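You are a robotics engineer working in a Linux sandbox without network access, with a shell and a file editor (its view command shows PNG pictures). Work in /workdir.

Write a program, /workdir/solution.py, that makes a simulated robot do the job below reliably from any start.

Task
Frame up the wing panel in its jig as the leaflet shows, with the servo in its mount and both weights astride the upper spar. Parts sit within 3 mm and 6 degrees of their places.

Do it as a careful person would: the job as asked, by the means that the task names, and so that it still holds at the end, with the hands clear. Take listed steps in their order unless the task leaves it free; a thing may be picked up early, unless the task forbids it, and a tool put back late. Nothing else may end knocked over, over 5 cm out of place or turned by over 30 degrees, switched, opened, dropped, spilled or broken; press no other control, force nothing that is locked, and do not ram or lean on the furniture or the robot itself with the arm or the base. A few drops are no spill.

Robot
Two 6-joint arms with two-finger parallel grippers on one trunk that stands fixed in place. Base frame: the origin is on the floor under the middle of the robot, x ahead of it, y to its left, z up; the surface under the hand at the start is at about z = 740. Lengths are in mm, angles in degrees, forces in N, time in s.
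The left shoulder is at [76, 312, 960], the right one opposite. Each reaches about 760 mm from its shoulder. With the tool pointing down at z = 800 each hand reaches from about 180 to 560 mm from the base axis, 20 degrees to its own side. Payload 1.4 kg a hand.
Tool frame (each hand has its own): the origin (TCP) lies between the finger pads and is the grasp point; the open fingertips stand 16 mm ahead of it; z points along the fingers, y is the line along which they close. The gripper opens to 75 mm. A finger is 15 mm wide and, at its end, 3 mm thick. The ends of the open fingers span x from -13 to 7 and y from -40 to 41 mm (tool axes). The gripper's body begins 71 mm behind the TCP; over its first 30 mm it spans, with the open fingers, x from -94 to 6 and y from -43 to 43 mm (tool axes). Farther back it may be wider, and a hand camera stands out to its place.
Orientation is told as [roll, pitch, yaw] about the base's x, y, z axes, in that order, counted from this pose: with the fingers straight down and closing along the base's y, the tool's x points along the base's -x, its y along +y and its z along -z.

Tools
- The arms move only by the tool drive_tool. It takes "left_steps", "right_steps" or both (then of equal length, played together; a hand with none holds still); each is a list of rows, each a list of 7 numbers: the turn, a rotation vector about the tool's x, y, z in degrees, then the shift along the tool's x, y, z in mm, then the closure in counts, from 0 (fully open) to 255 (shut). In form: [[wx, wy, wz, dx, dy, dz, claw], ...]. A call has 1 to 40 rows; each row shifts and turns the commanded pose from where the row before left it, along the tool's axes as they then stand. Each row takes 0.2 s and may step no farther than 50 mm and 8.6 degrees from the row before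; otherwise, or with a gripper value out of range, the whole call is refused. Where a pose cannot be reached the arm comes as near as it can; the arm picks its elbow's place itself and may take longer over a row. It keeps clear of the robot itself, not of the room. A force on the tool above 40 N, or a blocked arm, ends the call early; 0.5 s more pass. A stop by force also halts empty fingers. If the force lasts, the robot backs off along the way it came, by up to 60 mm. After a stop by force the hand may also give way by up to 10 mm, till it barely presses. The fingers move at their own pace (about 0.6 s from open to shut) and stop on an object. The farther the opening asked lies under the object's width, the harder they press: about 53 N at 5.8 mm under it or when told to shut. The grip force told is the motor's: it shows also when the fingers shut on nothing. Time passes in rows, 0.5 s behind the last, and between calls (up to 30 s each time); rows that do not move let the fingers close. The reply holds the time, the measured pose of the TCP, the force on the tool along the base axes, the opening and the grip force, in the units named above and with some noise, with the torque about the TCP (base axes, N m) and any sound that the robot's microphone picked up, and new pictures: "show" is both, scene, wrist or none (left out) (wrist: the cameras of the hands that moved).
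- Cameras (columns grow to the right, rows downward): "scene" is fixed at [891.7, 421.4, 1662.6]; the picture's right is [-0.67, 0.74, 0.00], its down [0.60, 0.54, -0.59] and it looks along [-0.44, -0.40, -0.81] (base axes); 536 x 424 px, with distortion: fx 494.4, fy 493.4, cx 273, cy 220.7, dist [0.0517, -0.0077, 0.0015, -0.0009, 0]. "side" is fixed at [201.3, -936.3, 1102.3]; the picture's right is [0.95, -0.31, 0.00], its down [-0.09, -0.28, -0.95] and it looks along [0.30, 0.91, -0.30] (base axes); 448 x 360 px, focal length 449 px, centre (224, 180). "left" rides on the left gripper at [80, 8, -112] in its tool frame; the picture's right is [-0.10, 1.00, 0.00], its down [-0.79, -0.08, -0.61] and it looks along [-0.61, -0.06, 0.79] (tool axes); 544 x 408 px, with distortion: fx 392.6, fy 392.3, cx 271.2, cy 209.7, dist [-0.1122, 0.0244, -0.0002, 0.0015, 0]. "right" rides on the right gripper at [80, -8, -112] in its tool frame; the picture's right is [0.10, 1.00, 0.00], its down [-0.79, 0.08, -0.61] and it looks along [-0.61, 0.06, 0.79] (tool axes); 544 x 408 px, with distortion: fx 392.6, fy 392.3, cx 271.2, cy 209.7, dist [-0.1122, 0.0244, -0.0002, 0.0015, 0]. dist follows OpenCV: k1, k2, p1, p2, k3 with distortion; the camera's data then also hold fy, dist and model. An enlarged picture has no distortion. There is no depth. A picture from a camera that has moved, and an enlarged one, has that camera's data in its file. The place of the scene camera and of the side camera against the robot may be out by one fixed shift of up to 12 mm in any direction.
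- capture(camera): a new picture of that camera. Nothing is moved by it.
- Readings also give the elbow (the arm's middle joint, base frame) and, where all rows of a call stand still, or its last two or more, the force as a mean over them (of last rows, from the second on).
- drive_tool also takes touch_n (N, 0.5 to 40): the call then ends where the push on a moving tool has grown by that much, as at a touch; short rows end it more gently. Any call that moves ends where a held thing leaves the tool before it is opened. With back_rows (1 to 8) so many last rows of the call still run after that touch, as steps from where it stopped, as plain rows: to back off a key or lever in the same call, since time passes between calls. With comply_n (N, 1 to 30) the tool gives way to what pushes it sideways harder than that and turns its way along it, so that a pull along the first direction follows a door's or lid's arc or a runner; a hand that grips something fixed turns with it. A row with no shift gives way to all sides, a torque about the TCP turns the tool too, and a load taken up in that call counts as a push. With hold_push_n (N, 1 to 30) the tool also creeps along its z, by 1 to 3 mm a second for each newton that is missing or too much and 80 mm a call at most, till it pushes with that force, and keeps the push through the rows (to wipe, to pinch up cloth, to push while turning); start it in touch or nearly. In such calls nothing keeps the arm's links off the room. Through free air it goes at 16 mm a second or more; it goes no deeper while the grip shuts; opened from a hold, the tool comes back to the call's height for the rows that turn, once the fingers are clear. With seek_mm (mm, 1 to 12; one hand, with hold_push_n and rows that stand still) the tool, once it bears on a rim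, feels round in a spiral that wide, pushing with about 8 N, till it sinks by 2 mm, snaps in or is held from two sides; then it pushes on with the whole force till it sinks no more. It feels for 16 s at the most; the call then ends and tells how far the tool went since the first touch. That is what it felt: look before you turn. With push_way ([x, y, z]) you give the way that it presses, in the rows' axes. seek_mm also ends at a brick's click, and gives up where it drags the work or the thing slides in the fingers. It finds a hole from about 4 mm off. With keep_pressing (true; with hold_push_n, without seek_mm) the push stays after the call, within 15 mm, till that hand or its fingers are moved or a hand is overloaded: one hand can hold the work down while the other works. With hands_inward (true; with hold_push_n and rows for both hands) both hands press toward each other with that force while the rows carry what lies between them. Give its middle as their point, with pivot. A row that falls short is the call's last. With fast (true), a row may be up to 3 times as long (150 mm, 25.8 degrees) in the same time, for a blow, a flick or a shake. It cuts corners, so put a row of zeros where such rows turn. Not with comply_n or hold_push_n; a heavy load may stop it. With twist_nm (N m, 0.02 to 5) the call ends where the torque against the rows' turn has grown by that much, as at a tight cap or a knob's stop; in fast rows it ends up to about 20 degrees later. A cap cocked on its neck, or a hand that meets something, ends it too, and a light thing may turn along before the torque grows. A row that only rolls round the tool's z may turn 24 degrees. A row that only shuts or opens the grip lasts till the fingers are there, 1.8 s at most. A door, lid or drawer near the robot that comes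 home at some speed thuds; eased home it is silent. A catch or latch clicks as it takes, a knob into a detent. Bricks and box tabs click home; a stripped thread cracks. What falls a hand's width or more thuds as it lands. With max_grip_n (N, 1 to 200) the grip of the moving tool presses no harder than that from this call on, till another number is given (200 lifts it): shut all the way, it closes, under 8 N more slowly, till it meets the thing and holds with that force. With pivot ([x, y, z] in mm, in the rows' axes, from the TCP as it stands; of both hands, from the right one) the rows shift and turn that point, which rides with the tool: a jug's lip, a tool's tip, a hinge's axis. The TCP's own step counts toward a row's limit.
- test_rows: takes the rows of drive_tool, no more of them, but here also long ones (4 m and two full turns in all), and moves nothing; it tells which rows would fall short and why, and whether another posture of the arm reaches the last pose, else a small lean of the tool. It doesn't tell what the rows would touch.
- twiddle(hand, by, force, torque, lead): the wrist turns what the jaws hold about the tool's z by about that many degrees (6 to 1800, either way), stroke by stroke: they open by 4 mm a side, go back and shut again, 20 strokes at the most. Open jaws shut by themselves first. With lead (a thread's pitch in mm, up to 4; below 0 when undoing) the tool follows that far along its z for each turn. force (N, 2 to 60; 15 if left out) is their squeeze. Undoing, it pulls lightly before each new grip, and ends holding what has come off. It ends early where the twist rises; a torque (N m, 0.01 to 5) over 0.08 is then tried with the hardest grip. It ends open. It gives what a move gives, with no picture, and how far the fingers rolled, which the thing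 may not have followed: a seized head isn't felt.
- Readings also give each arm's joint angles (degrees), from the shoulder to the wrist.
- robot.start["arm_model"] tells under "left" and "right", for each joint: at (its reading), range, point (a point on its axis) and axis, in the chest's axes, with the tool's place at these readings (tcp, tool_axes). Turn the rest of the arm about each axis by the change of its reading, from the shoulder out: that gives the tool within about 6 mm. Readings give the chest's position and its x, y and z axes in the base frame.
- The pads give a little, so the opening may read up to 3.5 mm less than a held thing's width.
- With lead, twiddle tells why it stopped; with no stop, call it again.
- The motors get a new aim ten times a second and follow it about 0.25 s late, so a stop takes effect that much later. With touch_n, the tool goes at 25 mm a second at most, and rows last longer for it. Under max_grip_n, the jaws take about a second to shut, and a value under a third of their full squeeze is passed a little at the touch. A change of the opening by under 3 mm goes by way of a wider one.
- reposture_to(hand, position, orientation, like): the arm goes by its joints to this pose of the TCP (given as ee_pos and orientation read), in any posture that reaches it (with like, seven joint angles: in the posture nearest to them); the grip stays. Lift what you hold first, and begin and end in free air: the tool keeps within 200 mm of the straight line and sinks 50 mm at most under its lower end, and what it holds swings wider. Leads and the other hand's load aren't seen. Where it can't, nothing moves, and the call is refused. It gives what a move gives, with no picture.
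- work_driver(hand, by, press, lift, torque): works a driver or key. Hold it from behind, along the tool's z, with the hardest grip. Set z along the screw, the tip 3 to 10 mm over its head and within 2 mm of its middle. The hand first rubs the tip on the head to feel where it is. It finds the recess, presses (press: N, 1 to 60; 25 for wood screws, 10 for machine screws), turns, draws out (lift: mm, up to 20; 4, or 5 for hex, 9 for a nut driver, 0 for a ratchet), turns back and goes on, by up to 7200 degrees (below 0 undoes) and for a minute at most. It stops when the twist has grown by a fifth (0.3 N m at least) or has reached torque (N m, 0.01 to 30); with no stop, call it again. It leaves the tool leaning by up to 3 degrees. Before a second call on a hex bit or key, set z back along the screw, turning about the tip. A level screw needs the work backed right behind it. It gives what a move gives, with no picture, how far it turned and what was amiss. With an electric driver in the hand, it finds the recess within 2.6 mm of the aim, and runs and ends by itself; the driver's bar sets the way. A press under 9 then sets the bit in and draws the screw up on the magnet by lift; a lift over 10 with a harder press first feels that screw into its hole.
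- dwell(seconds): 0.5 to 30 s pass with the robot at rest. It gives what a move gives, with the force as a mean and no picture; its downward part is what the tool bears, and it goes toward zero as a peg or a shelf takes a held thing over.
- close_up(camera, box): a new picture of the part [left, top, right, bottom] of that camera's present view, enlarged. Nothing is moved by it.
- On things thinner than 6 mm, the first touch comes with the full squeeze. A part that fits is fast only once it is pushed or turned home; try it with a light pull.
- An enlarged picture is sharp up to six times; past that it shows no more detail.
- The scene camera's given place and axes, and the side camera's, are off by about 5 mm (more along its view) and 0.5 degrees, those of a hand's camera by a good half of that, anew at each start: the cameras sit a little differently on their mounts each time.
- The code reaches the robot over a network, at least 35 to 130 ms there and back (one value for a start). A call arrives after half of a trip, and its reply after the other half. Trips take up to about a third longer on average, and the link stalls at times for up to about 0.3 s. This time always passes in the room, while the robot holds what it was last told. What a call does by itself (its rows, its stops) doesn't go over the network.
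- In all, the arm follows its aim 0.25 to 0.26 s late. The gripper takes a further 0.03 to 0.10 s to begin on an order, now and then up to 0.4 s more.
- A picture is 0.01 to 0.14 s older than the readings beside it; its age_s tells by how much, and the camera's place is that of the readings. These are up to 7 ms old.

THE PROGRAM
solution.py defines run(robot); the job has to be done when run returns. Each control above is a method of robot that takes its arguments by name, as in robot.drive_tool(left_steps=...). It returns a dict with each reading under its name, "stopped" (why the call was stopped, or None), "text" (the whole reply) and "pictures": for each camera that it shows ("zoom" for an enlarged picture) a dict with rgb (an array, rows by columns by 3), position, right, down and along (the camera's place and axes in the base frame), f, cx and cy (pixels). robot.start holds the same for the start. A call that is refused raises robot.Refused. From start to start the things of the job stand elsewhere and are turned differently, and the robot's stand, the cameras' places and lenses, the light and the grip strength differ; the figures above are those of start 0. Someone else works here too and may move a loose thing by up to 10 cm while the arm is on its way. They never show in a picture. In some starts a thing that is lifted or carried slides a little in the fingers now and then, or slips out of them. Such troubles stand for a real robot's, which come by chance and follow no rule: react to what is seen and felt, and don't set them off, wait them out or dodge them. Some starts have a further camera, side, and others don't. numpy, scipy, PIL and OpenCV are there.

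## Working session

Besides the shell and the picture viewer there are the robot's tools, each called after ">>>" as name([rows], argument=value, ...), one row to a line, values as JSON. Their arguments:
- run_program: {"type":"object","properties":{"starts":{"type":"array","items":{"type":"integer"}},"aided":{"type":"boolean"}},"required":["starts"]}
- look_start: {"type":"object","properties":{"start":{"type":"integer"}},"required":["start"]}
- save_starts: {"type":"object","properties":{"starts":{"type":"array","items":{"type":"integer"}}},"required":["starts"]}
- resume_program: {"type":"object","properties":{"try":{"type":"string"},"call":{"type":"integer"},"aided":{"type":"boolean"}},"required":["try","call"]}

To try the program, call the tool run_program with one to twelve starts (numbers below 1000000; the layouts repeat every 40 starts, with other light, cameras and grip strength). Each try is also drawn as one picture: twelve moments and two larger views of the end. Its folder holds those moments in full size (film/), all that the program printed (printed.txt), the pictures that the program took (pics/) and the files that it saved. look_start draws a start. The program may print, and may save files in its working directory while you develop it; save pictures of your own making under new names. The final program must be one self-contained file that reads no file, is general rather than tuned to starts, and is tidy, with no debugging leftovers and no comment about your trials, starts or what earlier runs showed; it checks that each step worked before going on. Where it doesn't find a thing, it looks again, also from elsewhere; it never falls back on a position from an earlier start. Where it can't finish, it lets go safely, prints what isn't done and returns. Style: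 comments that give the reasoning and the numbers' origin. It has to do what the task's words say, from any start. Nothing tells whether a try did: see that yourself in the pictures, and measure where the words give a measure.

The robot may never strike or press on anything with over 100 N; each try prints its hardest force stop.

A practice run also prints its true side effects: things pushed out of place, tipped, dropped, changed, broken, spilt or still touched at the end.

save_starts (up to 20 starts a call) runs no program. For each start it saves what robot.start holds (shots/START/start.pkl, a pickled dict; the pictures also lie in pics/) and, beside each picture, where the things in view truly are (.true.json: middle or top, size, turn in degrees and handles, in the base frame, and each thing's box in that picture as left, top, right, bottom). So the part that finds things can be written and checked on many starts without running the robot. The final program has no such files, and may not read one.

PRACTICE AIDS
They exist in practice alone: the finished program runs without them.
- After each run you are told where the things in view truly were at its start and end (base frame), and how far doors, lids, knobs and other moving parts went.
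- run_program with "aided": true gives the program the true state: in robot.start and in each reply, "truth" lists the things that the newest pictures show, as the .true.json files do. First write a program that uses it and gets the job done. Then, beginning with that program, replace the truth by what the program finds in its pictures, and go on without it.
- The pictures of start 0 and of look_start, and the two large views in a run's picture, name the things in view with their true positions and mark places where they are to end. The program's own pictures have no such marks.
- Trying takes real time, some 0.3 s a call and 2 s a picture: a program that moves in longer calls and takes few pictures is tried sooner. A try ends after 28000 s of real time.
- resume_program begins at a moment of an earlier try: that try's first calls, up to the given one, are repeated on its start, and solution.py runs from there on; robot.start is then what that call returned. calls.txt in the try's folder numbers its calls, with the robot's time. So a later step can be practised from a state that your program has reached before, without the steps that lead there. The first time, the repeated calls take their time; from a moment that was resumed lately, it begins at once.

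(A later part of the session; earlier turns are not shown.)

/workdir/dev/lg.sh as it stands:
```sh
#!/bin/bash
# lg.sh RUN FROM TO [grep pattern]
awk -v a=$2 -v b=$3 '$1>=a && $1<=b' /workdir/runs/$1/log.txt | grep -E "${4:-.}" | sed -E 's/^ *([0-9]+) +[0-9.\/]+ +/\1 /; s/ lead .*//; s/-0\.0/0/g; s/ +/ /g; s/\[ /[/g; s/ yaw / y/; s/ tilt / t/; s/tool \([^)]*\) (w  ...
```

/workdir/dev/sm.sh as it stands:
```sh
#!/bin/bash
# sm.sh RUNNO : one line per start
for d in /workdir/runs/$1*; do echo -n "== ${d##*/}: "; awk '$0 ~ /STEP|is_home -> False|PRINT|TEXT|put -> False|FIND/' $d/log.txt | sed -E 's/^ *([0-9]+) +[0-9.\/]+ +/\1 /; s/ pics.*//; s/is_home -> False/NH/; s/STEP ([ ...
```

```bash
cd /workdir; dev/sm.sh 030_start132; dev/lg.sh 030_start132 440 492 "PLAN|play|load|NUDGE|PUT|home|put|locate|LET|PRINT|miss|CHECK|PICK" | cut -c1-170
```

```text
== 030_start132: 21 S0;43 S1;61 S2;77 S3;97 S4;117 S5;139 S6;176 S7;214 S8;232 S9;248 S10;272 S11;297 S12;318 S13;344 S14;362 S15;362 FIND;371 FIND;376 FIND;380 FIND;439 NH;442 NH;448 NH;451 NH;457 NH;460 NH;466 NH;469 NH;469 put -> False;483 FIND;489 the mount has moved;498 the mount has moved;501 the mount is not where it was;502 the mount would not go in;526 S10;526 the leading edge is out of place under other parts;527 NOT DONE;
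440 play r 22 w 31.3 F [1.9 -0.4 -0.2] held (1.5 -19.5 3.8|-0.6 0.8 0.1)
441 load own T 0.94 58 (1.2 -19.9 3.2|0.1 0.8 0.8) slid [0.4 -0.7 -0.6 0.2 0.2 -0.6] TRUE [1. -19. 9.] y-90.0 t2 off [-0.3 1. 0.3]
442 load side False 0.64 9 [-8|4] (1.2 -19.9 3.2|0.1 0.8 0.8) slid [0. -0. 0.] TRUE [1. -19. 9.] y-90.0 t2 off [-0.3 1. 0.3]
442 is_home -> False
443 play r 8 w 31.3 F [-0.1 0.1 0.1] held (1.3 -19.3 23.4|0.1 1.0 0.9)
444 play r 9 w 31.3 F [-0.2 0. 1.3] held (8.2 -15.7 26.0|5.8 -6.0 -0.1)
445 load own T 0.88 74 (8.5 -15.3 26.1|5.8 -5.5 -0.4) slid [-0.1 -0. 0.2 -0. 0.2 0. ] TRUE [8. -15. 31.] y-90.0 t7 off [0. 0.9 -0.5]
446 play r 27 w 31.3 F [4.4 -0.3 -0.3] held (-0.2 -21.4 3.5|-0.8 1.2 -0.2)
447 load own T 0.91 67 (0.2 -26.4 3.1|1.0 1.7 -1.2) slid [-0.2 -1.8 1. 2.3 0.1 -1.5] TRUE [0. -23. 8.] y-90.0 t2 off [-0.3 3.5 -0.6]
448 load side False 0.33 4 [-4|3] (0.2 -26.4 3.1|1.0 1.7 -1.2) slid [0. 0. 0.] TRUE [1. -23. 8.] y-90.0 t2 off [0.7 3.5 -0.6]
448 is_home -> False
448 NUDGE
449 play r 24 w 31.3 F [0.6 -0.6 -1.6] held (1.6 -19.9 6.5|-0.5 0.8 0)
450 load own T 0.57 43 (2.0 -18.9 6.7|0.3 -0.4 0.6) slid [0.6 -0.8 0.3 -0.5 0.1 -0.1] TRUE [2. -16. 11.] y-89.0 t3 off [0. 2.9 -1.2]
451 load side False 0.46 21 [-14|-4] (2.0 -18.9 6.7|0.3 -0.4 0.6) slid [0. 0. 0.] TRUE [2. -16. 12.] y-89.0 t3 off [0. 2.9 -0.2]
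451 is_home -> False
452 play r 6 w 31.3 F [-0.1 0. -0.6] held (2.0 -18.8 24.2|0.3 -0.4 0.6)
453 play r 9 w 31.3 F [-0.1 0.1 0.9] held (8.1 -16.1 25.8|5.7 -5.9 -0.1)
454 load own T 0.88 72 (8.7 -15.6 26.2|5.7 -6.1 0.0) slid [0.5 0. 0.3 0. 0.1 0. ] TRUE [8. -13. 31.] y-89.0 t6 off [-0.1 3.2 -0.7]
455 play r 27 w 31.3 F [-2.3 -1.2 3.2] held (-7.0 -24.8 9.5|-1.1 2.6 -0.8)
456 load own T 0.93 74 (-7.3 -24.5 7.9|-3.9 3.4 -0.7) slid [-0.3 2.9 0.2 -2.2 0.2 2.1] TRUE [-7. -24. 14.] y-90.0 t5 off [-0.1 0.1 0.6]
457 load side T 0.82 23 [18|18] (-7.3 -25.0 8.1|-4.4 3.4 -0.7) slid [0.5 0.4 -0.3] TRUE [-7. -24. 14.] y-90.0 t5 off [-0.1 0.6 0.4]
457 is_home -> False
457 NUDGE
458 play r 22 w 31.3 F [-1.5 -0.5 0.1] held (-6.6 -22.8 8.2|-0.7 2.4 -0.4)
459 load own T 0.94 77 (-6.7 -23.3 7.4|-0.6 1.9 -0.2) slid [0. -0.1 -0.2 -0.5 0.2 0.4] TRUE [-6. -23. 13.] y-90.0 t2 off [0.5 0.2 0.1]
460 load side T 0.64 21 [9|7] (-6.7 -23.9 7.6|-0.4 1.9 -0.2) slid [-0.2 0.6 -0.4] TRUE [-6. -23. 13.] y-90.0 t2 off [0.5 0.9 -0. ]
460 is_home -> False
461 play r 6 w 31.3 F [-0.9 -1.1 -1.3] held (-7.4 -22.9 23.1|-0.5 1.8 -0.1)
462 play r 12 w 31.3 F [0.6 -0.6 0.7] held (7.1 -15.3 25.3|5.8 -5.8 0)
463 load own T 0.88 73 (7.5 -16.3 26.1|5.8 -6.0 -0.6) slid [0.4 -0. 0.3 0. 0.2 0. ] TRUE [7. -16. 31.] y-90.0 t8 off [0. 0.9 -0.5]
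464 play r 27 w 31.3 F [-1.9 -0.4 8.3] held (7.2 -17.1 23.2|0.6 -0.5 -0.3)
465 load own T 0.89 73 (7.9 -18.9 24.6|0.4 -0.7 -0.6) slid [0.5 0.2 0.3 0.2 0.1 -0.9] TRUE [8. -18. 29.] y-90.0 t1 off [0.1 1. -1.1]
466 load side T 0.70 45 [26|20] (7.9 -17.8 23.6|0.8 -0.7 -0.6) slid [-0.4 -0.7 1.3] TRUE [8. -18. 29.] y-90.0 t1 off [0.1 -0.1 -0.1]
466 is_home -> False
466 NUDGE
467 play r 28 w 31.3 F [-4.3 -1.8 8.8] held (3.2 -18.6 23.4|0.4 0.1 -0.4)
468 load own T 0.91 74 (3.0 -18.3 23.8|0.6 -0.2 -0.1) slid [0.6 -0.2 -0. 0.1 0.1 -0.5] TRUE [3. -18. 29.] y-90.0 t0 off [0. 0.3 -0.3]
469 load side T 0.69 48 [26|22] (3.0 -18.2 23.5|0.4 -0.2 -0.1) slid [0.2 0. 0.3] TRUE [3. -18. 29.] y-90.0 t0 off [0. 0.2 -0. ]
469 is_home -> False
469 put -> False
469 PUT
470 play r 15 w 31.3 F [-0.4 -0.3 0.2] held (3.9 -22.5 40.4|0.3 5.3 0.6)
471 load own T 0.65 54 (3.8 -25.2 41.2|2.9 5.9 -0.4) slid [0.3 -2.8 1.2 1.6 0.1 -1.3] TRUE [4. -23. 45.] y-89.0 t6 off [-0.4 2.4 -1.7]
472 load side T 0.93 43 [40|42] (3.7 -23.4 39.7|-0.1 5.9 -0.4) slid [3. -1.4 2.1] TRUE [4. -23. 45.] y-89.0 t6 off [-0.2 0.4 -0.2]
473 play r 6 w 31.3 F [0.3 0.3 0. ] held (3.0 -22.4 30.2|0.3 5.3 0.8)
474 load own T 0.84 70 (3.3 -23.2 30.1|0.4 4.6 1.8) slid [0.5 -0. 0. 0. 0.1 0. ] TRUE [4. -23. 36.] y-88.0 t5 off [0.2 0.2 0.5]
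475 play r 13 w 31.3 F [-3.7 -0.6 4.5] held (4.5 -21.5 24.4|0.3 5.1 0.4)
475 LET_GO
476 play r 3 tool (7.6 -29.9 45.9|5.8 -21.1 88.5) w 37.2 F [-0.2 0.3 0. ] 
476 put -> T
477 play r 8 tool (8.6 -30.3 77.2|5.7 -21.2 88.5) w 37.2 F [1. 0.4 -0.6] 
477 CHECK
478 locate l mount False 0.34 20 [-33|-19] (4.5 -21.5 24.4|0.3 5.1 0.4) TRUE [-8. -20. 16.] y-85.0 t90 off [-13. 1.6 -13.8]
480 play r 42 tool (-15.1 -7.0 126.0|0.2 -9.9 -35.2) w 0.0 F [1.2 0.3 0. ] 
481 locate r mount False 0.43 59 [-40|-19] (4.5 -21.5 24.4|0.3 5.1 0.4) TRUE [-8. -20. 16.] y-85.0 t90 off [-13. 1.6 -13.8]
482 play r 24 tool (-15.0 -36.8 127.2|0.0 -10.2 35.1) w 0.0 F [1.4 1.2 0.2] 
483 locate r mount False 0.51 60 [-36|2] (4.5 -21.5 24.4|0.3 5.1 0.4) TRUE [-8. -20. 16.] y-85.0 t90 off [-13. 1.6 -13.8]
484 play r 14 tool (-81.4 -28.5 209.0|0.2 -10.1 -0.2) w 0.0 F [0.8 0.3 -0.6] 
486 play r 9 tool (-12.7 -17.1 81.4|-0.3 -9.9 -0.2) w 0.0 F [-2.5 0.6 0.3] 
487 PLAN mount right tip [5.9 0. 6.9] from (-21.1 -23.7 57.7|11.0 -39.6 -2.2) to (-150.0 -147.7 13.3|0.0 33.0 -90.0) cost 6.1 final False open 58 58
487 PICK
488 play r 18 tool (-20.2 -24.1 89.4|11.0 -39.6 -2.3) w 58.4 F [1.3 1. 0.2] 
489 locate r mount T 0.53 62 [-53|6] (-2.1 -19.5 37.8|152.2 -80.2 -140.0) TRUE [-8. -20. 16.] y-85.0 t90 off [-0.6 0.6 -20.9]
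489 PRINT the mount has moved
490 play r 1 tool (-19.5 -23.0 90.4|11.1 -39.8 -2.1) w 58.4 F [1.4 0.2 0.3] 
490 PLAN mount right tip [-3.8 0. 8.1] from (-18.0 -23.7 46.1|5.2 -28.6 10.0) to (-150.0 -138.6 13.4|0.0 36.0 -90.0) cost 7.8 final False open 58 58
490 PICK
491 play r 9 tool (-19.5 -24.8 81.7|5.2 -28.2 9.8) w 58.4 F [-3.3 -1.1 -0.5] 
492 locate r mount T 0.53 55 [-7|7] (-3.4 -15.1 37.1|155.6 -79.4 -143.6) TRUE [-8. -20. 16.] y-85.0 t90 off [0.7 -3.8 -20.2]
```

```bash
cd /workdir; [ -d dev/src_030 ] || cp -r src dev/src_030; wc -l src/*; cat src/90_job*
```

```text
     9 src/00_head.py
    94 src/10_geometry.py
   431 src/20_vision.py
   113 src/30_models.py
   123 src/35_kinds.py
   139 src/40_chain.py
   256 src/50_arm.py
   336 src/60_cell.py
   309 src/65_finding.py
   194 src/70_planning.py
   163 src/80_handling.py
   188 src/90_job.py
  2355 total

# ======================================================================================
# The job, in the leaflet's order.
# ======================================================================================

def rib_steps(kind, slots):
    """Far slots come first, so that the near ones are still free for handing a rib from one arm to the other."""
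    return [(f'{kind.name} in slot {slot}', kind, Place(at(0, SLOTS[slot - 1], 0), 11)) for slot in slots]


STEPS = [('lower spar', SPRUCE_SPAR, Place(at(SPAR_X, 0, 0), 9)),
         *rib_steps(BROWN_RIB, (1, 2)), *rib_steps(ORANGE_RIB, (6, 5)), *rib_steps(BALSA_RIB, (9, 8, 7, 4, 3)),
         # Its rounded nose finds the stops, so it is aimed a little toward them.
         ('leading edge', LEADING_EDGE, Place(at(-82, 0, 0), 16)),
         ('trailing edge', TRAILING_EDGE, Place(at(88.5, 0, 0), 11)),
         ('front carbon spar', CARBON_SPAR, Place(at(CARBON_X[0], 0, NOTCH_FLOORS[CARBON_X[0]]), 10.5)),
         ('rear carbon spar', CARBON_SPAR, Place(at(CARBON_X[1], 0, NOTCH_FLOORS[CARBON_X[1]]), 10)),
         ('upper spar', SPRUCE_SPAR, Place(at(SPAR_X, 0, NOTCH_FLOORS[SPAR_X]), 11)),
         ('servo mount', MOUNT, Place(at(RECESS_X, -19, 10), 11.5, snug=True)),
         ('servo', SERVO, Place(at(RECESS_X, -19, 5.7), 18.5, snug=True)),
         ('weight by the root', WEIGHT, Place(at(SPAR_X, 95, 18), 13)),
         ('weight by the tip', WEIGHT, Place(at(SPAR_X, -133, 18), 13))]
# The trailing edge is first laid on the ribs' tails, where it tips to their slope.
ON_TAILS = Place(at(54, 0, rib_height(41)), 6, False, at(53.5, 0, rib_height(53.5), pitch=15.5))


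class Job(Handler):
    def push_out(self, thing):
        """Pushes the trailing edge down the ribs' tails until it drops in between them and the stops.

        Its place lies too far out for an upright tool, and nothing there would guide it in from above.
        """
        start = apply(thing.T, thing.kind.corners)[:, 0].min() - 6
        for arm, y, lean in [(arm, y, lean) for lean in (-30, -40) for y in (-19, 19) for arm in self.arms[::-1]]:
            # The open fingers stand in two gaps between ribs and push with their far corners.
            first, last = (at(x, y, 10.5, pitch=lean) @ pose(TOOL_DOWN) @ at(6.5) @ inv(FINGERTIP) for x in (start, 78))
            if arm.ease(last) > 3:
                self.take_turn(arm).travel(shifted(first, 30 * UP), 73)
                self.look(arm)
                arm.slide(shifted(first, 27 * UP))
                arm.slide(first)
                self.look(arm)
                arm.slide(first)
                arm.slide(last, 1.5, free=False)
                arm.slide(shifted(last, (-10, 0, 3)), free=False)
                arm.back_off()
                thing.T = at(88.5, 0, 0)
                return arm
        raise Missing('no hand reaches the trailing edge\'s place')

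    def make_room(self, thing):
        """For a part that no hand can grip: moves a loose neighbour aside, or else has the part looked at afresh."""
        for other in self.things:
            if (isinstance(other.kind, Block) and other is not thing and other.T is not None and not other.placed
                    and np.linalg.norm(other.middle() - thing.middle()) < 70):
                for place in self.on_mat(other, other.kind.RESTS[:1])[:1]:
                    if self.plan(other, place).grasp is not None:
                        return self.advance(other, place)
        thing.lose()
        raise Trouble(f'no hand can grip the {thing.kind.name} as it seems to lie')

    def advance(self, thing, place):
        """One move of a part toward its place."""
        if any(arm.load not in (None, thing) for arm in self.arms):
            raise Trouble('a hand still holds another part')
        if thing.holder is None:
            if thing.T is None and not self.find(thing):
                raise Missing(f'the {thing.kind.name} was not found')
            if isinstance(thing.kind, Block):      # its neighbours should be known before the fingers go down
                for other in self.things:
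                    if other.T is None and isinstance(other.kind, Block) and not other.sought:
                        self.find(other)
            if thing.kind is TRAILING_EDGE and np.linalg.norm((thing.T[:3, 3] - (65, 0, 10)) / (30, 3, 12)) < 1:
                return self.check(self.push_out(thing), thing, place)
            move = self.plan(thing, ON_TAILS if thing.kind is TRAILING_EDGE else place)
            if move.grasp is None:
                return self.make_room(thing)
            self.tried.append(move)
            self.pick(thing, move)
        arm = thing.holder
        for target in arm.move.place, arm.move.origin:     # if it will not go in, it goes back for a new grasp
            if self.put(arm, target):
                arm.back_off()
                if target.tipped is not None:
                    target, thing.T = Place(target.tipped, target.rise, False), target.tipped
                return self.check(arm, thing, target)
        raise Trouble(f'the {thing.kind.name} does not sit down')

    def recover(self, keep=None):
        """Lifts the hands.  A part that is still between the fingers is set down, unless it is the one to keep."""
        for arm in self.arms:
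            thing = arm.load
            if thing is not None and not arm.move.grasp.fits(arm.opening):
                print(f'the {thing.kind.name} has left the fingers')
                thing.lose(*[end.T for end in (arm.move.place, arm.move.origin) if gap(end.T, thing.where())[0] < 60])
            try:
                if not arm.parked:
                    arm.slide(arm.raised(arm.tool()), 5)
                if arm.load not in (None, keep):
                    self.give_back(arm)
            except Trouble as trouble:
                print(trouble)

    def fitted(self, kind, place):
        return next((thing for thing in self.things if thing.kind is kind and thing.placed and place.holds(thing)), None)

    def undone(self):
        return [(name, kind, place) for name, kind, place in STEPS if not self.fitted(kind, place)]

    def is_pinned(self, thing):
        """Whether something lies on the part, and would be torn out with it."""
        return self.depth(thing, thing.T) > 5

    def install(self, kind, place):
        """False if the part is not in its place after six moves or tries."""
        spare = [thing for thing in self.things if thing.kind is kind and not thing.placed]
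        thing = min(spare, key=lambda t: 1e4 if t.T is None else np.linalg.norm(t.T[:3, 3] - place.T[:3, 3]))
        for tries_left in range(6, -1, -1):
            if thing.T is not None and thing.holder is None:
                thing.placed = place.holds(thing)
                if thing.placed:
                    self.tried = []
                    return True
                if gap(thing.T, place.T)[0] < 10 and self.is_pinned(thing):
                    raise Missing(f'the {kind.name} is out of place under other parts')
            if tries_left:
                keep = thing if thing.holder is None and tries_left > 1 else None      # for one more try with this grasp
                try:
                    self.advance(thing, place)
                except Missing:
                    raise
                except Trouble as trouble:
                    print(trouble)
                    self.recover(keep)
        print(f'the {kind.name} would not go in')
        return False

    def review(self):
        """Looks once more at every part that is in, since later work or someone else may have shifted it."""
        for _, kind, place in STEPS:
            thing = self.fitted(kind, place)
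            if thing is not None and not self.is_pinned(thing):
                arm = self.right if place.T[1, 3] > 0 else self.left
                self.other(arm).park()
                self.check(arm, thing, place)
                thing.placed = thing.T is not None and place.holds(thing)

    def build(self):
        """Whenever a part will not go in, those before it are checked and, if need be, put in anew."""
        for _ in range(4):
            try:
                if len(self.things) < len(STEPS):
                    self.find_jig()
                    self.take_stock()
                for _, kind, place in self.undone():
                    if not self.install(kind, place):
                        break
                self.review()
                if not self.undone():
                    return
            except Missing:
                raise
            except Trouble as trouble:
                print(trouble)
                self.recover()

    def withdraw(self):
        """Sets down what is held and takes the hands clear."""
        for _ in range(3):
            try:
                for arm in self.arms:
                    if arm.load is not None:
                        self.recover()
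                    arm.park()
            except Trouble as trouble:
                print(trouble)


def run(robot):
    job = Job(robot)
    try:
        job.build()
    except (Trouble, robot.Refused) as trouble:
        print(trouble)
    finally:
        job.withdraw()
    undone = [name for name, _, _ in job.undone()]
    print('Not done: ' + ', '.join(undone) if undone else 'The panel is framed up.')
```

```bash
cd /workdir; cat src/80_handling*
```

```text
# ======================================================================================
# Picking up and putting in.
# ======================================================================================

PRESS = 4.                               # N: gets past the joints' friction and the chamfers, and harms nothing
RUB = 2.5                                # N with which a part bears on a rim while it is slid into the gap


class Handler(Planner):
    def pick(self, thing, move):
        arm, grasp, kind, planned = self.take_turn(move.arm), move.grasp, thing.kind, thing.T
        tips = np.array([apply(FINGERTIP, (x, y * move.opening / 2, 0)) for x in (-7, 7) for y in (-1, 1)])
        rise = apply(thing.T, kind.solid.corners)[:, 2].max() + 10 - apply(thing.T @ grasp.tool, tips)[:, 2].min()
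        arm.travel(shifted(thing.T @ grasp.tool, rise * UP), move.opening)
        for _ in range(5):
            if not self.locate(self.look(arm), thing, .35):      # a brown rib's shady side hardly shows
                thing.lose(thing.T)
                raise Trouble(f'the {kind.name} is not where it was')
            if gap(thing.T, planned)[0] > 15 or gap(thing.T, planned)[1] > 10:
                raise Trouble(f'the {kind.name} has moved')
            tool = thing.T @ grasp.tool
            off = tool[:3, 3] - arm.tool()[:3, 3]
            if abs(off[2]) < 1.5 and np.linalg.norm(off) < 2.5:
                break
            arm.follow(arm.route([shifted(tool, max(-off[2] - 3, 6) * UP), tool], 2.5))
        if self.relief(thing.middle(), thing).clearance(apply(tool, tips)) < 1.6 and not isinstance(kind, Block):
            arm.follow([arm.q] * 3, free=False, forces=[-UP * RUB] * 3)      # a low part is felt for on its ground
        arm.grip()
        if not grasp.fits(arm.opening):
            arm.release(max(move.opening, arm.opening + 6))
            raise Trouble(f'the fingers did not close on the {kind.name}')
        move.origin.T = thing.T
        thing.T, thing.holder, arm.load, arm.move = inv(arm.tool()) @ thing.T, arm, thing, move
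        thing.square()

    @staticmethod
    def misses(thing, place):
        """From where the part meets its guides to where it should."""
        return apply(place.T, thing.kind.guided) - apply(thing.where(), thing.kind.guided)

    def line_up(self, arm, place, height):
        """Comes down to a height over the place, and again from above until the readings say it is in line.

        Friction then holds each joint as it will on the rest of the way down.
        """
        thing = arm.load
        for attempt in range(4):
            over = shifted(place.T @ inv(thing.T), height * UP)
            arm.follow(arm.route([shifted(over, max(arm.tool()[2, 3] - over[2, 3] - 3, 6) * UP), over], 2))
            if attempt == 0:
                self.watch_load(arm, from_side=False)
            if (abs(self.misses(thing, place)[:, :2]) * thing.kind.WEIGHTS).max() < (.9 if place.guided else 1.5):
                return

    @staticmethod
    def press_home(arm, place, path=(), forces=()):
        """Goes on from a path down to the place, presses, and eases off till the part just rests there."""
        thing = arm.load
        path = list(path) + arm.line(path[-1] if path else arm.q, place.T @ inv(thing.T), 1.8)
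        first = forces[-1] if forces else 0 * UP
        forces = list(forces) + [first * (0, 0, 1)] * (len(path) - len(forces))
        presses = np.array([.4, .7, 1, 1, 1, .6, .25]) * PRESS + 9.81 * thing.kind.kg
        arm.follow(path + path[-1:] * len(presses), free=False, forces=forces + [-UP * press for press in presses])

    def nudge(self, arm, place):
        """Slides a part that stands on a rim toward its gap, with a push that grows till friction is overcome."""
        thing = arm.load
        miss = self.misses(thing, place).mean(0)
        way = miss * (*thing.kind.WEIGHTS, 0)
        way /= max(np.linalg.norm(way), .5)
        down = -UP * (RUB + 9.81 * thing.kind.kg)
        level, path, forces = shifted(place.T, -miss[2] * UP), [arm.q], []
        for share, swing in zip(np.linspace(0, 1, 13), [0, 0, 0, 1, 0, -1, 0, 1, 0, -1, 0, 1, 0]):
            path += arm.line(path[-1], level @ at(yaw=swing * share * thing.kind.SWING) @ inv(thing.T), 20)
            forces.append(down + way * RUB * share)
        self.press_home(arm, place, path[1:], forces)

    def tilt_in(self, arm, place):
        """Enters a snug place corner first.  Its walls line the part up as it is pushed against them and righted."""
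        thing, rim = arm.load, shifted(place.T, (place.rise - 3) * UP)
        corners = thing.kind.solid.corners
        half = abs(corners[corners[:, 2] == 0]).max(0)

        def entering(way, lift, aside, depth):
            """The low corner lies aside of its own and under the rim, with the far edges lifted over it."""
            vector = np.cross(UP, way * lift / np.maximum(2 * half, 1))
            return shifted(swung(rim, rim[:3, 3] + way * half, vector), -way * aside - depth * UP)

        # Rows of lift, aside, depth, push and press.  A lift of 3.3 mm catches the walls; more would wedge the servo.
        stages = (3.3, 3, -4, 0, 0), (3.3, 3, 2, 0, RUB), (3.3, .5, 3, RUB, RUB), (0, 0, 5, RUB, RUB)
        # It leans toward the nose, where the ribs' walls are higher, and to the side that suits the arm.
        way = max(np.array([(-1., 1, 0), (-1, -1, 0)]), key=lambda way: arm.ease(entering(way, 3.3, 3, 0) @ inv(thing.T)))
        below = rim[2, 3] + 6 - thing.where()[2, 3]
        if below > 0:                      # straight out before it is tilted again
            arm.slide(shifted(arm.tool(), below * UP))
        self.line_up(arm, Place(entering(way, 3.3, 3, 0), 0, False), 4)
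        path, forces = [arm.q], []
        for first, last in zip(stages, stages[1:]):
            for *stage, push, press in np.linspace(first, last, 7)[1:]:
                path += arm.line(path[-1], entering(way, *stage) @ inv(thing.T), 20)
                forces.append(way * push - UP * press)
        self.press_home(arm, place, path[1:], forces)

    @staticmethod
    def level_spar(arm, place):
        """A rib may roll the lower spar onto an edge.  Drawn across it, the rib's flat underside rolls it back."""
        stages = (0, 17, 0), (-9, 17, 0), (-9, 13, RUB), (-14, 8, RUB), (-14, 17, 0)      # x, z and press
        path, forces = [arm.q], []
        for x, z, press in stages:
            path += arm.line(path[-1], place.T @ at(x, 0, z) @ inv(arm.load.T), 1. if press else 3.)
            forces += [-UP * press] * (len(path) - 1 - len(forces))
        arm.follow(path[1:], free=False, forces=forces)

    def is_home(self, arm, place):
        self.watch_load(arm)
        return place.has_caught(arm.load)

    def let_go(self, arm, opening):
        thing = arm.load
        thing.T, thing.holder = thing.where(), None
        arm.release(opening)

    def put(self, arm, place):
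        """Puts the held part down; False, with the part still in the fingers, if it will not go in."""
        thing, over_fences = arm.load, FENCE_TOP + 3 - place.T[2, 3]
        arm.travel(shifted(place.T, max(place.rise + 10, over_fences + 8) * UP) @ inv(thing.T))
        self.watch_load(arm)
        if isinstance(thing.kind, Strip) and over_fences > place.rise + 3 and place.guided:
            self.line_up(arm, place, over_fences)
        for _ in range(4):
            if place.snug:
                self.tilt_in(arm, place)
            else:
                self.line_up(arm, place, place.rise)
                self.press_home(arm, place)
            if not place.guided or self.is_home(arm, place):
                break
            self.nudge(arm, place)
            if self.is_home(arm, place):
                break
            if isinstance(thing.kind, Rib) and 3.5 < thing.where()[2, 3] < 7:      # in the clips, but not on the plate
                self.level_spar(arm, place)
        else:
            return False
        self.let_go(arm, arm.move.parting)
        return True

    def give_back(self, arm):
        """Sets the held part down where it was picked up, by the readings alone."""
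        thing, origin = arm.load, arm.move.origin.T
        arm.travel(shifted(origin, 11 * UP) @ inv(thing.T))
        self.press_home(arm, arm.move.origin)
        self.let_go(arm, arm.move.opening)
        thing.lose(origin)

    def check(self, arm, thing, place):
        """Looks at where a part has come to lie: from the side with the other hand, else from closer by."""
        if self.locate_at(self.look_on(arm, thing), thing, place) and place.holds(thing):
            return
        if not any(self.locate_at(self.look_over(thing, again), thing, place) for again in (False, True)):
            thing.lose()
```

```bash
cd /workdir; cat src/50_arm* src/40_chain*
```

```text
# ======================================================================================
# Moving.  Friction acts joint by joint, so the arms are steered in joint space.
# ======================================================================================

SAFE_Z = 60.                             # 15 mm over the tallest thing in the finished panel


class Trouble(Exception):
    """A step did not go as planned."""


class Missing(Trouble):
    """A step cannot be done, so trying again is no use."""


class Unreachable(Trouble):
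    """A pose is out of reach; nothing has moved."""


def chest_gap(tool):
    """How far a hand with this pose in the base frame stays from the robot's chest."""
    x, _, z = apply(tool, BODY_POINTS).T
    return np.maximum(x - CHEST_FRONT, z - CHEST_TOP).min()


def over_leaflet(points):
    """The least height of points over the leaflet, which leans back on its stand behind the jig."""
    x, y, z = points.T
    return np.where(abs(y) < 250, z - TABLE_Z - 2.4 * (x - 185), 1e3).min()


def row_between(A, B, share=1.):
    """Turn (degrees) and shift for a share of the way between two poses, as finely as the robot takes them."""
    step = to_twist(inv(A) @ B) * share
    return [*(step[:3] / DEG).round(2).tolist(), *step[3:].round(1).tolist()]


class Arm:
    """One arm.  Poses given to it are true poses of the tool in the jig's frame."""

    LAG = np.array([.12, .5, .25, .25, .2, .12])   # degrees by which friction makes a joint trail its aim
    STIFFNESS = np.array([80., 80., 80., 10., 10., 10.]) * DEG      # N m a degree, from pressing on the bench

    def __init__(self, robot, side, calibration):
        start = robot.start
        self.robot, self.side, self.calibration = robot, side, calibration
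        self.sign = 1 if side == 'left' else -1      # of y on this arm's side
        self.chain = Chain(start['arm_model'][side], np.array([0., 0., start['chest position'][2]]).round())
        self.q = np.array(start[side + '_joint angles'])[JOINTS]
        self.aim = self.note(start)        # the commanded pose, from which the next row steps
        self.aimed = self.q.copy()
        self.leads = np.array([-self.LAG, self.LAG])      # of the aim over each joint, falling and rising
        self.lens = start['pictures'][side]
        self.mount = inv(self.aim) @ View(self.lens).told
        self.claw, self.load, self.move, self.parked = 0, None, None, False

    def note(self, reply):
        read = at(*reply[self.side + '_ee_pos'], *reply[self.side + '_orientation']) @ pose(TOOL_DOWN)
        q = self.chain.solve(read, np.array(reply[self.side + '_joint angles'])[JOINTS])[0]
        self.calibration.drift(self.side, abs(q - self.q).max())
        self.q, self.opening = q, reply[self.side + '_gripper_width']
        self.force = np.linalg.norm(reply[self.side + '_ft_force'])
        return read

    def tool(self, q=None):
        q = self.calibration.true_joints(self.side, self.chain, self.q if q is None else q)
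        return inv(self.calibration.jig) @ self.chain.pose(q)

    def camera_mount(self):
        return self.mount @ from_twist(self.calibration.part(self.side, Calibration.MOUNT))

    def joints_for(self, T, near=None):
        """The readings at which the tool truly has this pose, or None if it is out of reach."""
        q, miss = self.chain.solve(self.calibration.jig @ T, near)
        if miss > .2:
            return None
        reading = q
        for _ in range(2):
            reading = reading + q - self.calibration.true_joints(self.side, self.chain, reading)
        return reading

    def ease(self, T):
        """Degrees to spare at this pose, with 2.5 mm from the robot's chest counting as one.

        It is below zero if the pose is out of reach, or by the wall, the leaflet or the parked arm.
        """
        in_base, points = self.calibration.jig @ T, apply(T, BODY_POINTS)
        barred = (np.linalg.norm(in_base[:3, 3] - self.chain.points[1]) > 740 or points[:, 1].max() > TABLE_Y[1] - 15
                  or over_leaflet(points) < 0 or T[1, 3] * self.sign < -250)
        q = None if barred else self.joints_for(T)
        if q is None:
            return -9.
        return min(self.chain.ease(q), chest_gap(in_base) / 2.5, chest_gap(self.chain.pose(q)) / 2.5)

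    def headroom(self, T, floor=SAFE_Z, load=None):
        """By how much the hand and its load pass over the floor, the robot's chest and the leaflet."""
        points = apply(T, HAND_OUTLINE if load is None else np.vstack([HAND_OUTLINE, load]))
        x, _, z = apply(self.calibration.jig, points).T
        over_chest = np.where(x < CHEST_FRONT + 12, z - CHEST_TOP - 15, 1e3)
        return min(points[:, 2].min() - floor, over_chest.min(), over_leaflet(points))

    def raised(self, T):
        """The pose, lifted as far as it needs for travelling with the present load."""
        load = None if self.load is None else apply(self.load.T, self.load.kind.outline)
        return shifted(T, UP * max(0, -self.headroom(T, load=load)))

    def play(self, aims, claw=None, **options):
        """Drives through joint aims, one row each; claw: one count, or one for each aim."""
        self.parked, rows = False, []
        for q, self.claw in zip(aims, np.broadcast_to(self.claw if claw is None else claw, len(aims))):
            T = self.chain.pose(q)
            distance, angle = gap(self.aim, T)
            for left in range(int(max(distance / 48, angle / 8)) + 1, 0, -1):      # a row's limits
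                row = row_between(self.aim, T, 1 / left)
                self.aim = self.aim @ pose(turn(np.array(row[:3]) * DEG), row[3:])
                rows.append(row + [int(self.claw)])
        self.aimed = np.array(aims[-1])
        for first in range(0, len(rows), 40):
            reply = self.robot.drive_tool(**{self.side + '_steps': rows[first:first + 40]}, **options)
            self.note(reply)
            if reply['stopped']:
                self.forget_aim()
                raise Trouble(f'the {self.side} arm stopped short: {reply["stopped"]}')

    def forget_aim(self):
        """What the robot has not played is lost from its command, which then stands about where the tool is."""
        self.aimed = self.q + np.clip(self.aimed - self.q, *self.leads)
        self.aim = self.chain.pose(self.aimed)

    def try_out(self, aims):
        """Asks the robot whether it would play these aims in full."""
        poses = [self.aim] + [self.chain.pose(q) for q in aims[::-1][::len(aims) // 40 + 1][::-1]]
        rows = [row_between(A, B) + [int(self.claw)] for A, B in zip(poses, poses[1:])]
        if 'hand would fall short' in self.robot.test_rows(**{self.side + '_steps': rows})['text']:
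            raise Unreachable(f'the {self.side} arm would come too near the robot itself')

    def strain(self, q, force):
        """Degrees by which the aims must lie beyond the joints to bear the load and push with a force (N).

        The wrist is far softer than the arm, so merely aiming deeper would also push sideways.
        """
        T, J = self.chain.jacobian(q)
        force = force + UP * 9.81 * (self.load.kind.kg if self.load else 0)
        return force @ T[:3, :3] @ (J[3:] - cross_matrix(FINGERTIP[:3, 3]) @ J[:3]) / DEG / 1e3 / self.STIFFNESS

    def follow(self, path, claw=None, free=True, forces=None):
        """Plays a path with each joint's aim led by its friction lag; in free air it learns these leads."""
        aims, where, turned = [], self.q.copy(), self.q.copy()
        lead, sense = np.clip(self.aimed - self.q - self.strain(self.q, 0), *self.leads), np.zeros(6)
        for q, force in zip(path, np.zeros(len(path)) if forces is None else forces):
            moves = abs(q - where) > .05
            turned = np.where(moves & (np.sign(q - where) != sense), where, turned)
            sense, where = np.where(moves, np.sign(q - where), sense), np.where(moves, q, where)
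            lead = np.choose(sense.astype(int) + 1, (self.leads[0], lead, self.leads[1]))
            aims.append(where + lead + self.strain(q, force))
        if free and chest_gap(self.chain.pose(aims[-1])) < 25:
            self.try_out(aims)
        self.play(aims, claw)
        if free and self.load is not None and self.load.kind.kg:       # a weight swings on for a second
            self.play(aims[-1:] * 3)
        if free and gap(self.chain.pose(where), self.chain.pose(self.q))[0] > 8:      # friction accounts for 5 mm
            if self.force < 7:             # with nothing in the way, the robot has held it back
                self.forget_aim()
            raise Trouble(f'the {self.side} arm was held up')
        if free:                           # a stop scatters by 0.15 degrees, so each one counts for a fifth
            miss = np.clip(where - self.q, -.5, .5) * (abs(where - turned) > .3)
            self.leads += miss * np.where(np.array([[-1], [1]]) == sense, .2, .07)
            self.leads.sort(0)

    def line(self, start, T, pace):
        """Joints from the start joints along a straight line to a pose; pace: mm a row."""
        A, path = self.tool(start), [start]
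        twist, rows = to_twist(inv(A) @ T), int(gap(A, T)[0] / pace) + 1
        for share in np.arange(1, rows + 1) / rows:
            path.append(self.joints_for(A @ from_twist(twist * share), path[-1]))
            if path[-1] is None:
                raise Unreachable(f'the {self.side} arm cannot reach {T[:3, 3].round()}')
        return path[1:]

    def crossing(self, start, goal, pace):
        """Joints for the way between two raised postures.

        The tool turns as the joints do, which keeps them in range.  Its point goes in a straight
        line, under an arch where the hand or its load needs one.
        """
        A, B = self.tool(start), self.tool(goal)
        distance, angle = gap(A, B)
        rows = int(np.ceil(max(distance / pace, max(angle, abs(goal - start).max()) / 5) * 1.5 + .5))
        shares = .5 - .5 * np.cos(np.pi * np.arange(1, rows) / rows)
        joints = [start + (goal - start) * share for share in shares]
        poses = [pose(self.tool(q)[:3, :3], A[:3, 3] + (B - A)[:3, 3] * share) for q, share in zip(joints, shares)]
        lifts = [self.raised(T)[2, 3] - T[2, 3] for T in poses]
        arch = [max(lift - 15 * abs(i - k) for k, lift in enumerate(lifts)) for i in range(len(lifts))]
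        on_line = [self.joints_for(shifted(T, UP * lift), q) for T, lift, q in zip(poses, arch, joints)]
        return [q if found is None else found for q, found in zip(joints, on_line)] + [goal]

    def travel(self, T, opening=None):
        """Straight up, across, and straight down to the pose."""
        top = self.joints_for(self.raised(T))
        if top is None:
            raise Unreachable(f'the {self.side} arm cannot reach {T[:3, 3].round()}')
        here = self.tool()
        lift = self.raised(here)[2, 3] - here[2, 3]
        path = self.line(self.q, shifted(here, min(lift, 12) * UP), 3)      # gently out of a clip or from between parts
        path += self.line(path[-1], self.raised(here), 12) if lift > 12 else []
        clear = len(path)                  # the fingers change their opening only from here on
        path += self.crossing(path[-1], top, 40 if self.load is None else 30)
        path += self.line(top, shifted(T, 4 * UP), 10) if self.raised(T)[2, 3] > T[2, 3] + 4 else []
        path += self.line(path[-1], T, 2.1)
        self.follow(path, [self.claw] * clear + [self.claw_for(opening)] * (len(path) - clear))

    def slide(self, T, pace=3., opening=None, free=True):
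        """A short, straight and slow move."""
        self.follow(self.line(self.q, T, pace), self.claw_for(opening), free)

    def back_off(self):
        self.follow(self.route([shifted(self.tool(), 15 * UP), shifted(self.tool(), 30 * UP)], 4))

    def route(self, poses, pace):
        """Joints along straight lines through poses."""
        path = [self.q]
        for T in poses:
            path += self.line(path[-1], T, pace)
        return path[1:]

    def claw_for(self, opening):
        """The gripper's counts for an opening, as measured; None keeps it as it is."""
        if opening is None:
            return self.claw
        return int(round(np.interp(opening, (0, 12.3, 28, 51.1, 75), (255, 215, 160, 80, 0))))

    def rest(self, claw, **options):
        """Moves the fingers only.  With each aim in the middle of its friction band, the hand does not creep."""
        self.play([self.q + self.leads.mean(0)] * 3, claw, **options)

    def grip(self):
        """25 N holds a weight ten times over and spares the balsa."""
        try:
            self.rest(255, max_grip_n=25)
        except Trouble:                    # the first touch on a thin part is hard, and may stop the fingers
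            self.rest(255, max_grip_n=25)

    def release(self, opening):
        self.load = None
        self.rest(self.claw_for(opening))
        if self.opening > opening + 2:     # the fingers swing wide at first, and may have shut on a clip
            self.rest(self.claw_for(self.opening + 6))

    def park(self):
        """Out of the other arm's way, with the camera looking between the open fingers at the jig from the side."""
        if not self.parked:
            self.travel(at(-150, 400 * self.sign, 170, 0, -40, -43 * self.sign) @ pose(TOOL_DOWN),
                        75 if self.load is None else None)
            self.parked = True


# ======================================================================================
# Kinematics, and a filter that learns where the hands truly are from pictures of the jig.
# ======================================================================================

JOINTS = [0, 1, 3, 4, 5, 6]              # the readings' third entry is no joint


class Chain:
    """An arm's kinematics in the base frame, from robot.start['arm_model']; angles in degrees."""

    MASSES = np.array([1.5, 1., .5, .4, .7])      # kg, upper arm to gripper; only ratios matter

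    def __init__(self, model, chest):
        self.zero = np.array(model['at'])[JOINTS]
        self.low, self.high = np.array(model['range'])[JOINTS].T
        self.points = np.array(model['point'])[JOINTS] + chest
        self.axes = np.array(model['axis'])[JOINTS]
        self.axes /= np.linalg.norm(self.axes, axis=1, keepdims=True)
        self.tool = pose(Rotation.from_matrix(np.array(model['tool_axes']).T).as_matrix(), model['tcp'] + chest)

    def forward(self, q):
        """The tool's pose, and a point on and the direction of each joint's axis."""
        R, p = np.eye(3), np.zeros(3)
        points, axes = np.zeros((6, 3)), np.zeros((6, 3))
        for i, (point, axis) in enumerate(zip(self.points, self.axes)):
            points[i], axes[i] = R @ point + p, R @ axis
            R = R @ turn(axis * (q[i] - self.zero[i]) * DEG)
            p = points[i] - R @ point
        return pose(R, p) @ self.tool, points, axes

    def pose(self, q):
        return self.forward(q)[0]

    def jacobian(self, q):
        """The tool's pose and its twist (in its own frame) per degree of each joint."""
        T, points, axes = self.forward(q)
        R = T[:3, :3]
        return T, np.vstack([(axes @ R).T, (np.cross(axes, T[:3, 3] - points) @ R).T]) * DEG

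    def torques(self, q):
        """Gravity's torque on each joint in N m; the joints give way in proportion to it."""
        T, points, axes = self.forward(q)
        middles = np.vstack([(points[1:4] + points[2:5]) / 2, points[5], apply(T, (-44, 0, -95))])
        torques = np.zeros(6)
        for j in range(1, 5):
            moment = self.MASSES[j - 1:] @ (middles[j - 1:] - points[j])
            torques[j] = (axes[j, 1] * moment[0] - axes[j, 0] * moment[1]) * 9.81e-3
        return torques

    def guess(self, T):
        """An elbow-up posture that faces the pose, to start the solver from."""
        q = np.array([self.zero[0], 30., 85., 60., 90., 0.])
        wrist = apply(T, (-44, 0, -165)) - self.points[0]
        now = self.points[3] - self.points[0]
        q[0] += self.axes[0, 2] * np.degrees(np.arctan2(wrist[1], wrist[0]) - np.arctan2(now[1], now[0]))
        left = self.pose(q)[:3, :3].T @ T[:3, :3]
        sense = (self.tool[:3, :3].T @ self.axes[5])[2]
        q[5] = np.sign(sense) * np.degrees(np.arctan2(left[1, 0] - left[0, 1], left[0, 0] + left[1, 1]))
        return q

    def solve(self, T, q=None):
        """The joints that come nearest to a pose, and how far off (mm) that leaves the tool."""
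        q = self.guess(T) if q is None else np.array(q, float)
        lever = np.array([200., 200., 200., 1., 1., 1.])
        for _ in range(25):
            now, J = self.jacobian(q)
            miss, J = to_twist(inv(now) @ T) * lever, J * lever[:, None]
            if np.linalg.norm(miss) < .005:
                break
            step = np.linalg.solve(J.T @ J + .002 * np.eye(6), J.T @ miss)
            q = np.clip(q + step * min(1, 20 / max(abs(step).max(), 1e-9)), self.low, self.high)
            q[2] = max(q[2], 18)           # the elbow is straight at 14 degrees
        return q, np.linalg.norm(miss)

    def ease(self, q):
        """Degrees left to the nearest joint limit or to a nearly straight elbow."""
        return min((q - self.low).min(), (self.high - q).min(), (q[2] - 28) / 2)


class Calibration:
    """Kalman filter for the jig's place and each arm's errors.

    true joint = reading + offset + flex * gravity torque + slack.  Slack stands for play and
    whatever else the model lacks: it is forgotten as the joints move on.  The camera sits on
    the hand with an error of its own.
    """

    OFFSET, FLEX, SLACK, MOUNT = (np.arange(6) + 6 * k for k in range(4))
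    SLACK_DEGREES = np.array([.15, .15, .2, .2, .12, .12])

    def __init__(self):
        self.jig = at(470, -85, 766)       # in the base frame; the search begins in the middle of the arms' reach
        self.first = {'left': 6, 'right': 30}
        # Sizes of the errors: from the robot's description; flex in degrees per N m, as fitted.
        arm = np.r_[1.5, 1.5, 2., 2., 2., 2.5, 1e-3, .1, .15, .4, .6, 1e-3, self.SLACK_DEGREES,
                    [.35 * DEG] * 3, [2.] * 3]
        self.cov = np.diag(np.r_[.05 * DEG, .05 * DEG, 3 * DEG, 50, 60, 2, arm, arm] ** 2)
        self.state = np.zeros(54)
        for first in self.first.values():
            self.state[first + self.FLEX] = 0, .05, .4, .45, .8, 0

    def part(self, side, which):
        return self.state[self.first[side] + which]

    def true_joints(self, side, chain, q):
        return (q + self.part(side, self.OFFSET) + self.part(side, self.SLACK)
                + self.part(side, self.FLEX) * chain.torques(q))

    def drift(self, side, travel):
        """Lets the slack fade after the joints have moved by so many degrees."""
        i = self.first[side] + self.SLACK
        keep = np.exp(-travel / 25 - .25 * min(travel, 1.))
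        self.state[i] *= keep
        self.cov[i] *= keep
        self.cov[:, i] *= keep
        self.cov[i, i] += (1 - keep ** 2) * self.SLACK_DEGREES ** 2

    def camera(self, side, chain, mount, q):
        """The camera's pose in the jig's frame, and its twist per unit of the state."""
        tool, J = chain.jacobian(self.true_joints(side, chain, q))
        mount = mount @ from_twist(self.part(side, self.MOUNT))
        T, J = inv(self.jig) @ tool @ mount, adjoint(inv(mount)) @ J
        H, first = np.zeros((6, 54)), self.first[side]
        H[:, :6] = -adjoint(inv(T))
        H[:, first + self.OFFSET] = H[:, first + self.SLACK] = J
        H[:, first + self.FLEX] = J * chain.torques(q)
        H[:, first + self.MOUNT] = np.eye(6)
        return T, H

    def update(self, H, miss, information):
        """Takes in a measured twist; its information matrix may be singular."""
        gain = self.cov @ H.T @ np.linalg.solve(np.eye(6) + information @ H @ self.cov @ H.T, information)
        self.state += gain @ miss
        self.cov -= gain @ H @ self.cov
        self.cov = (self.cov + self.cov.T) / 2
        self.jig = self.jig @ from_twist(self.state[:6])
        self.state[:6] = 0
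```

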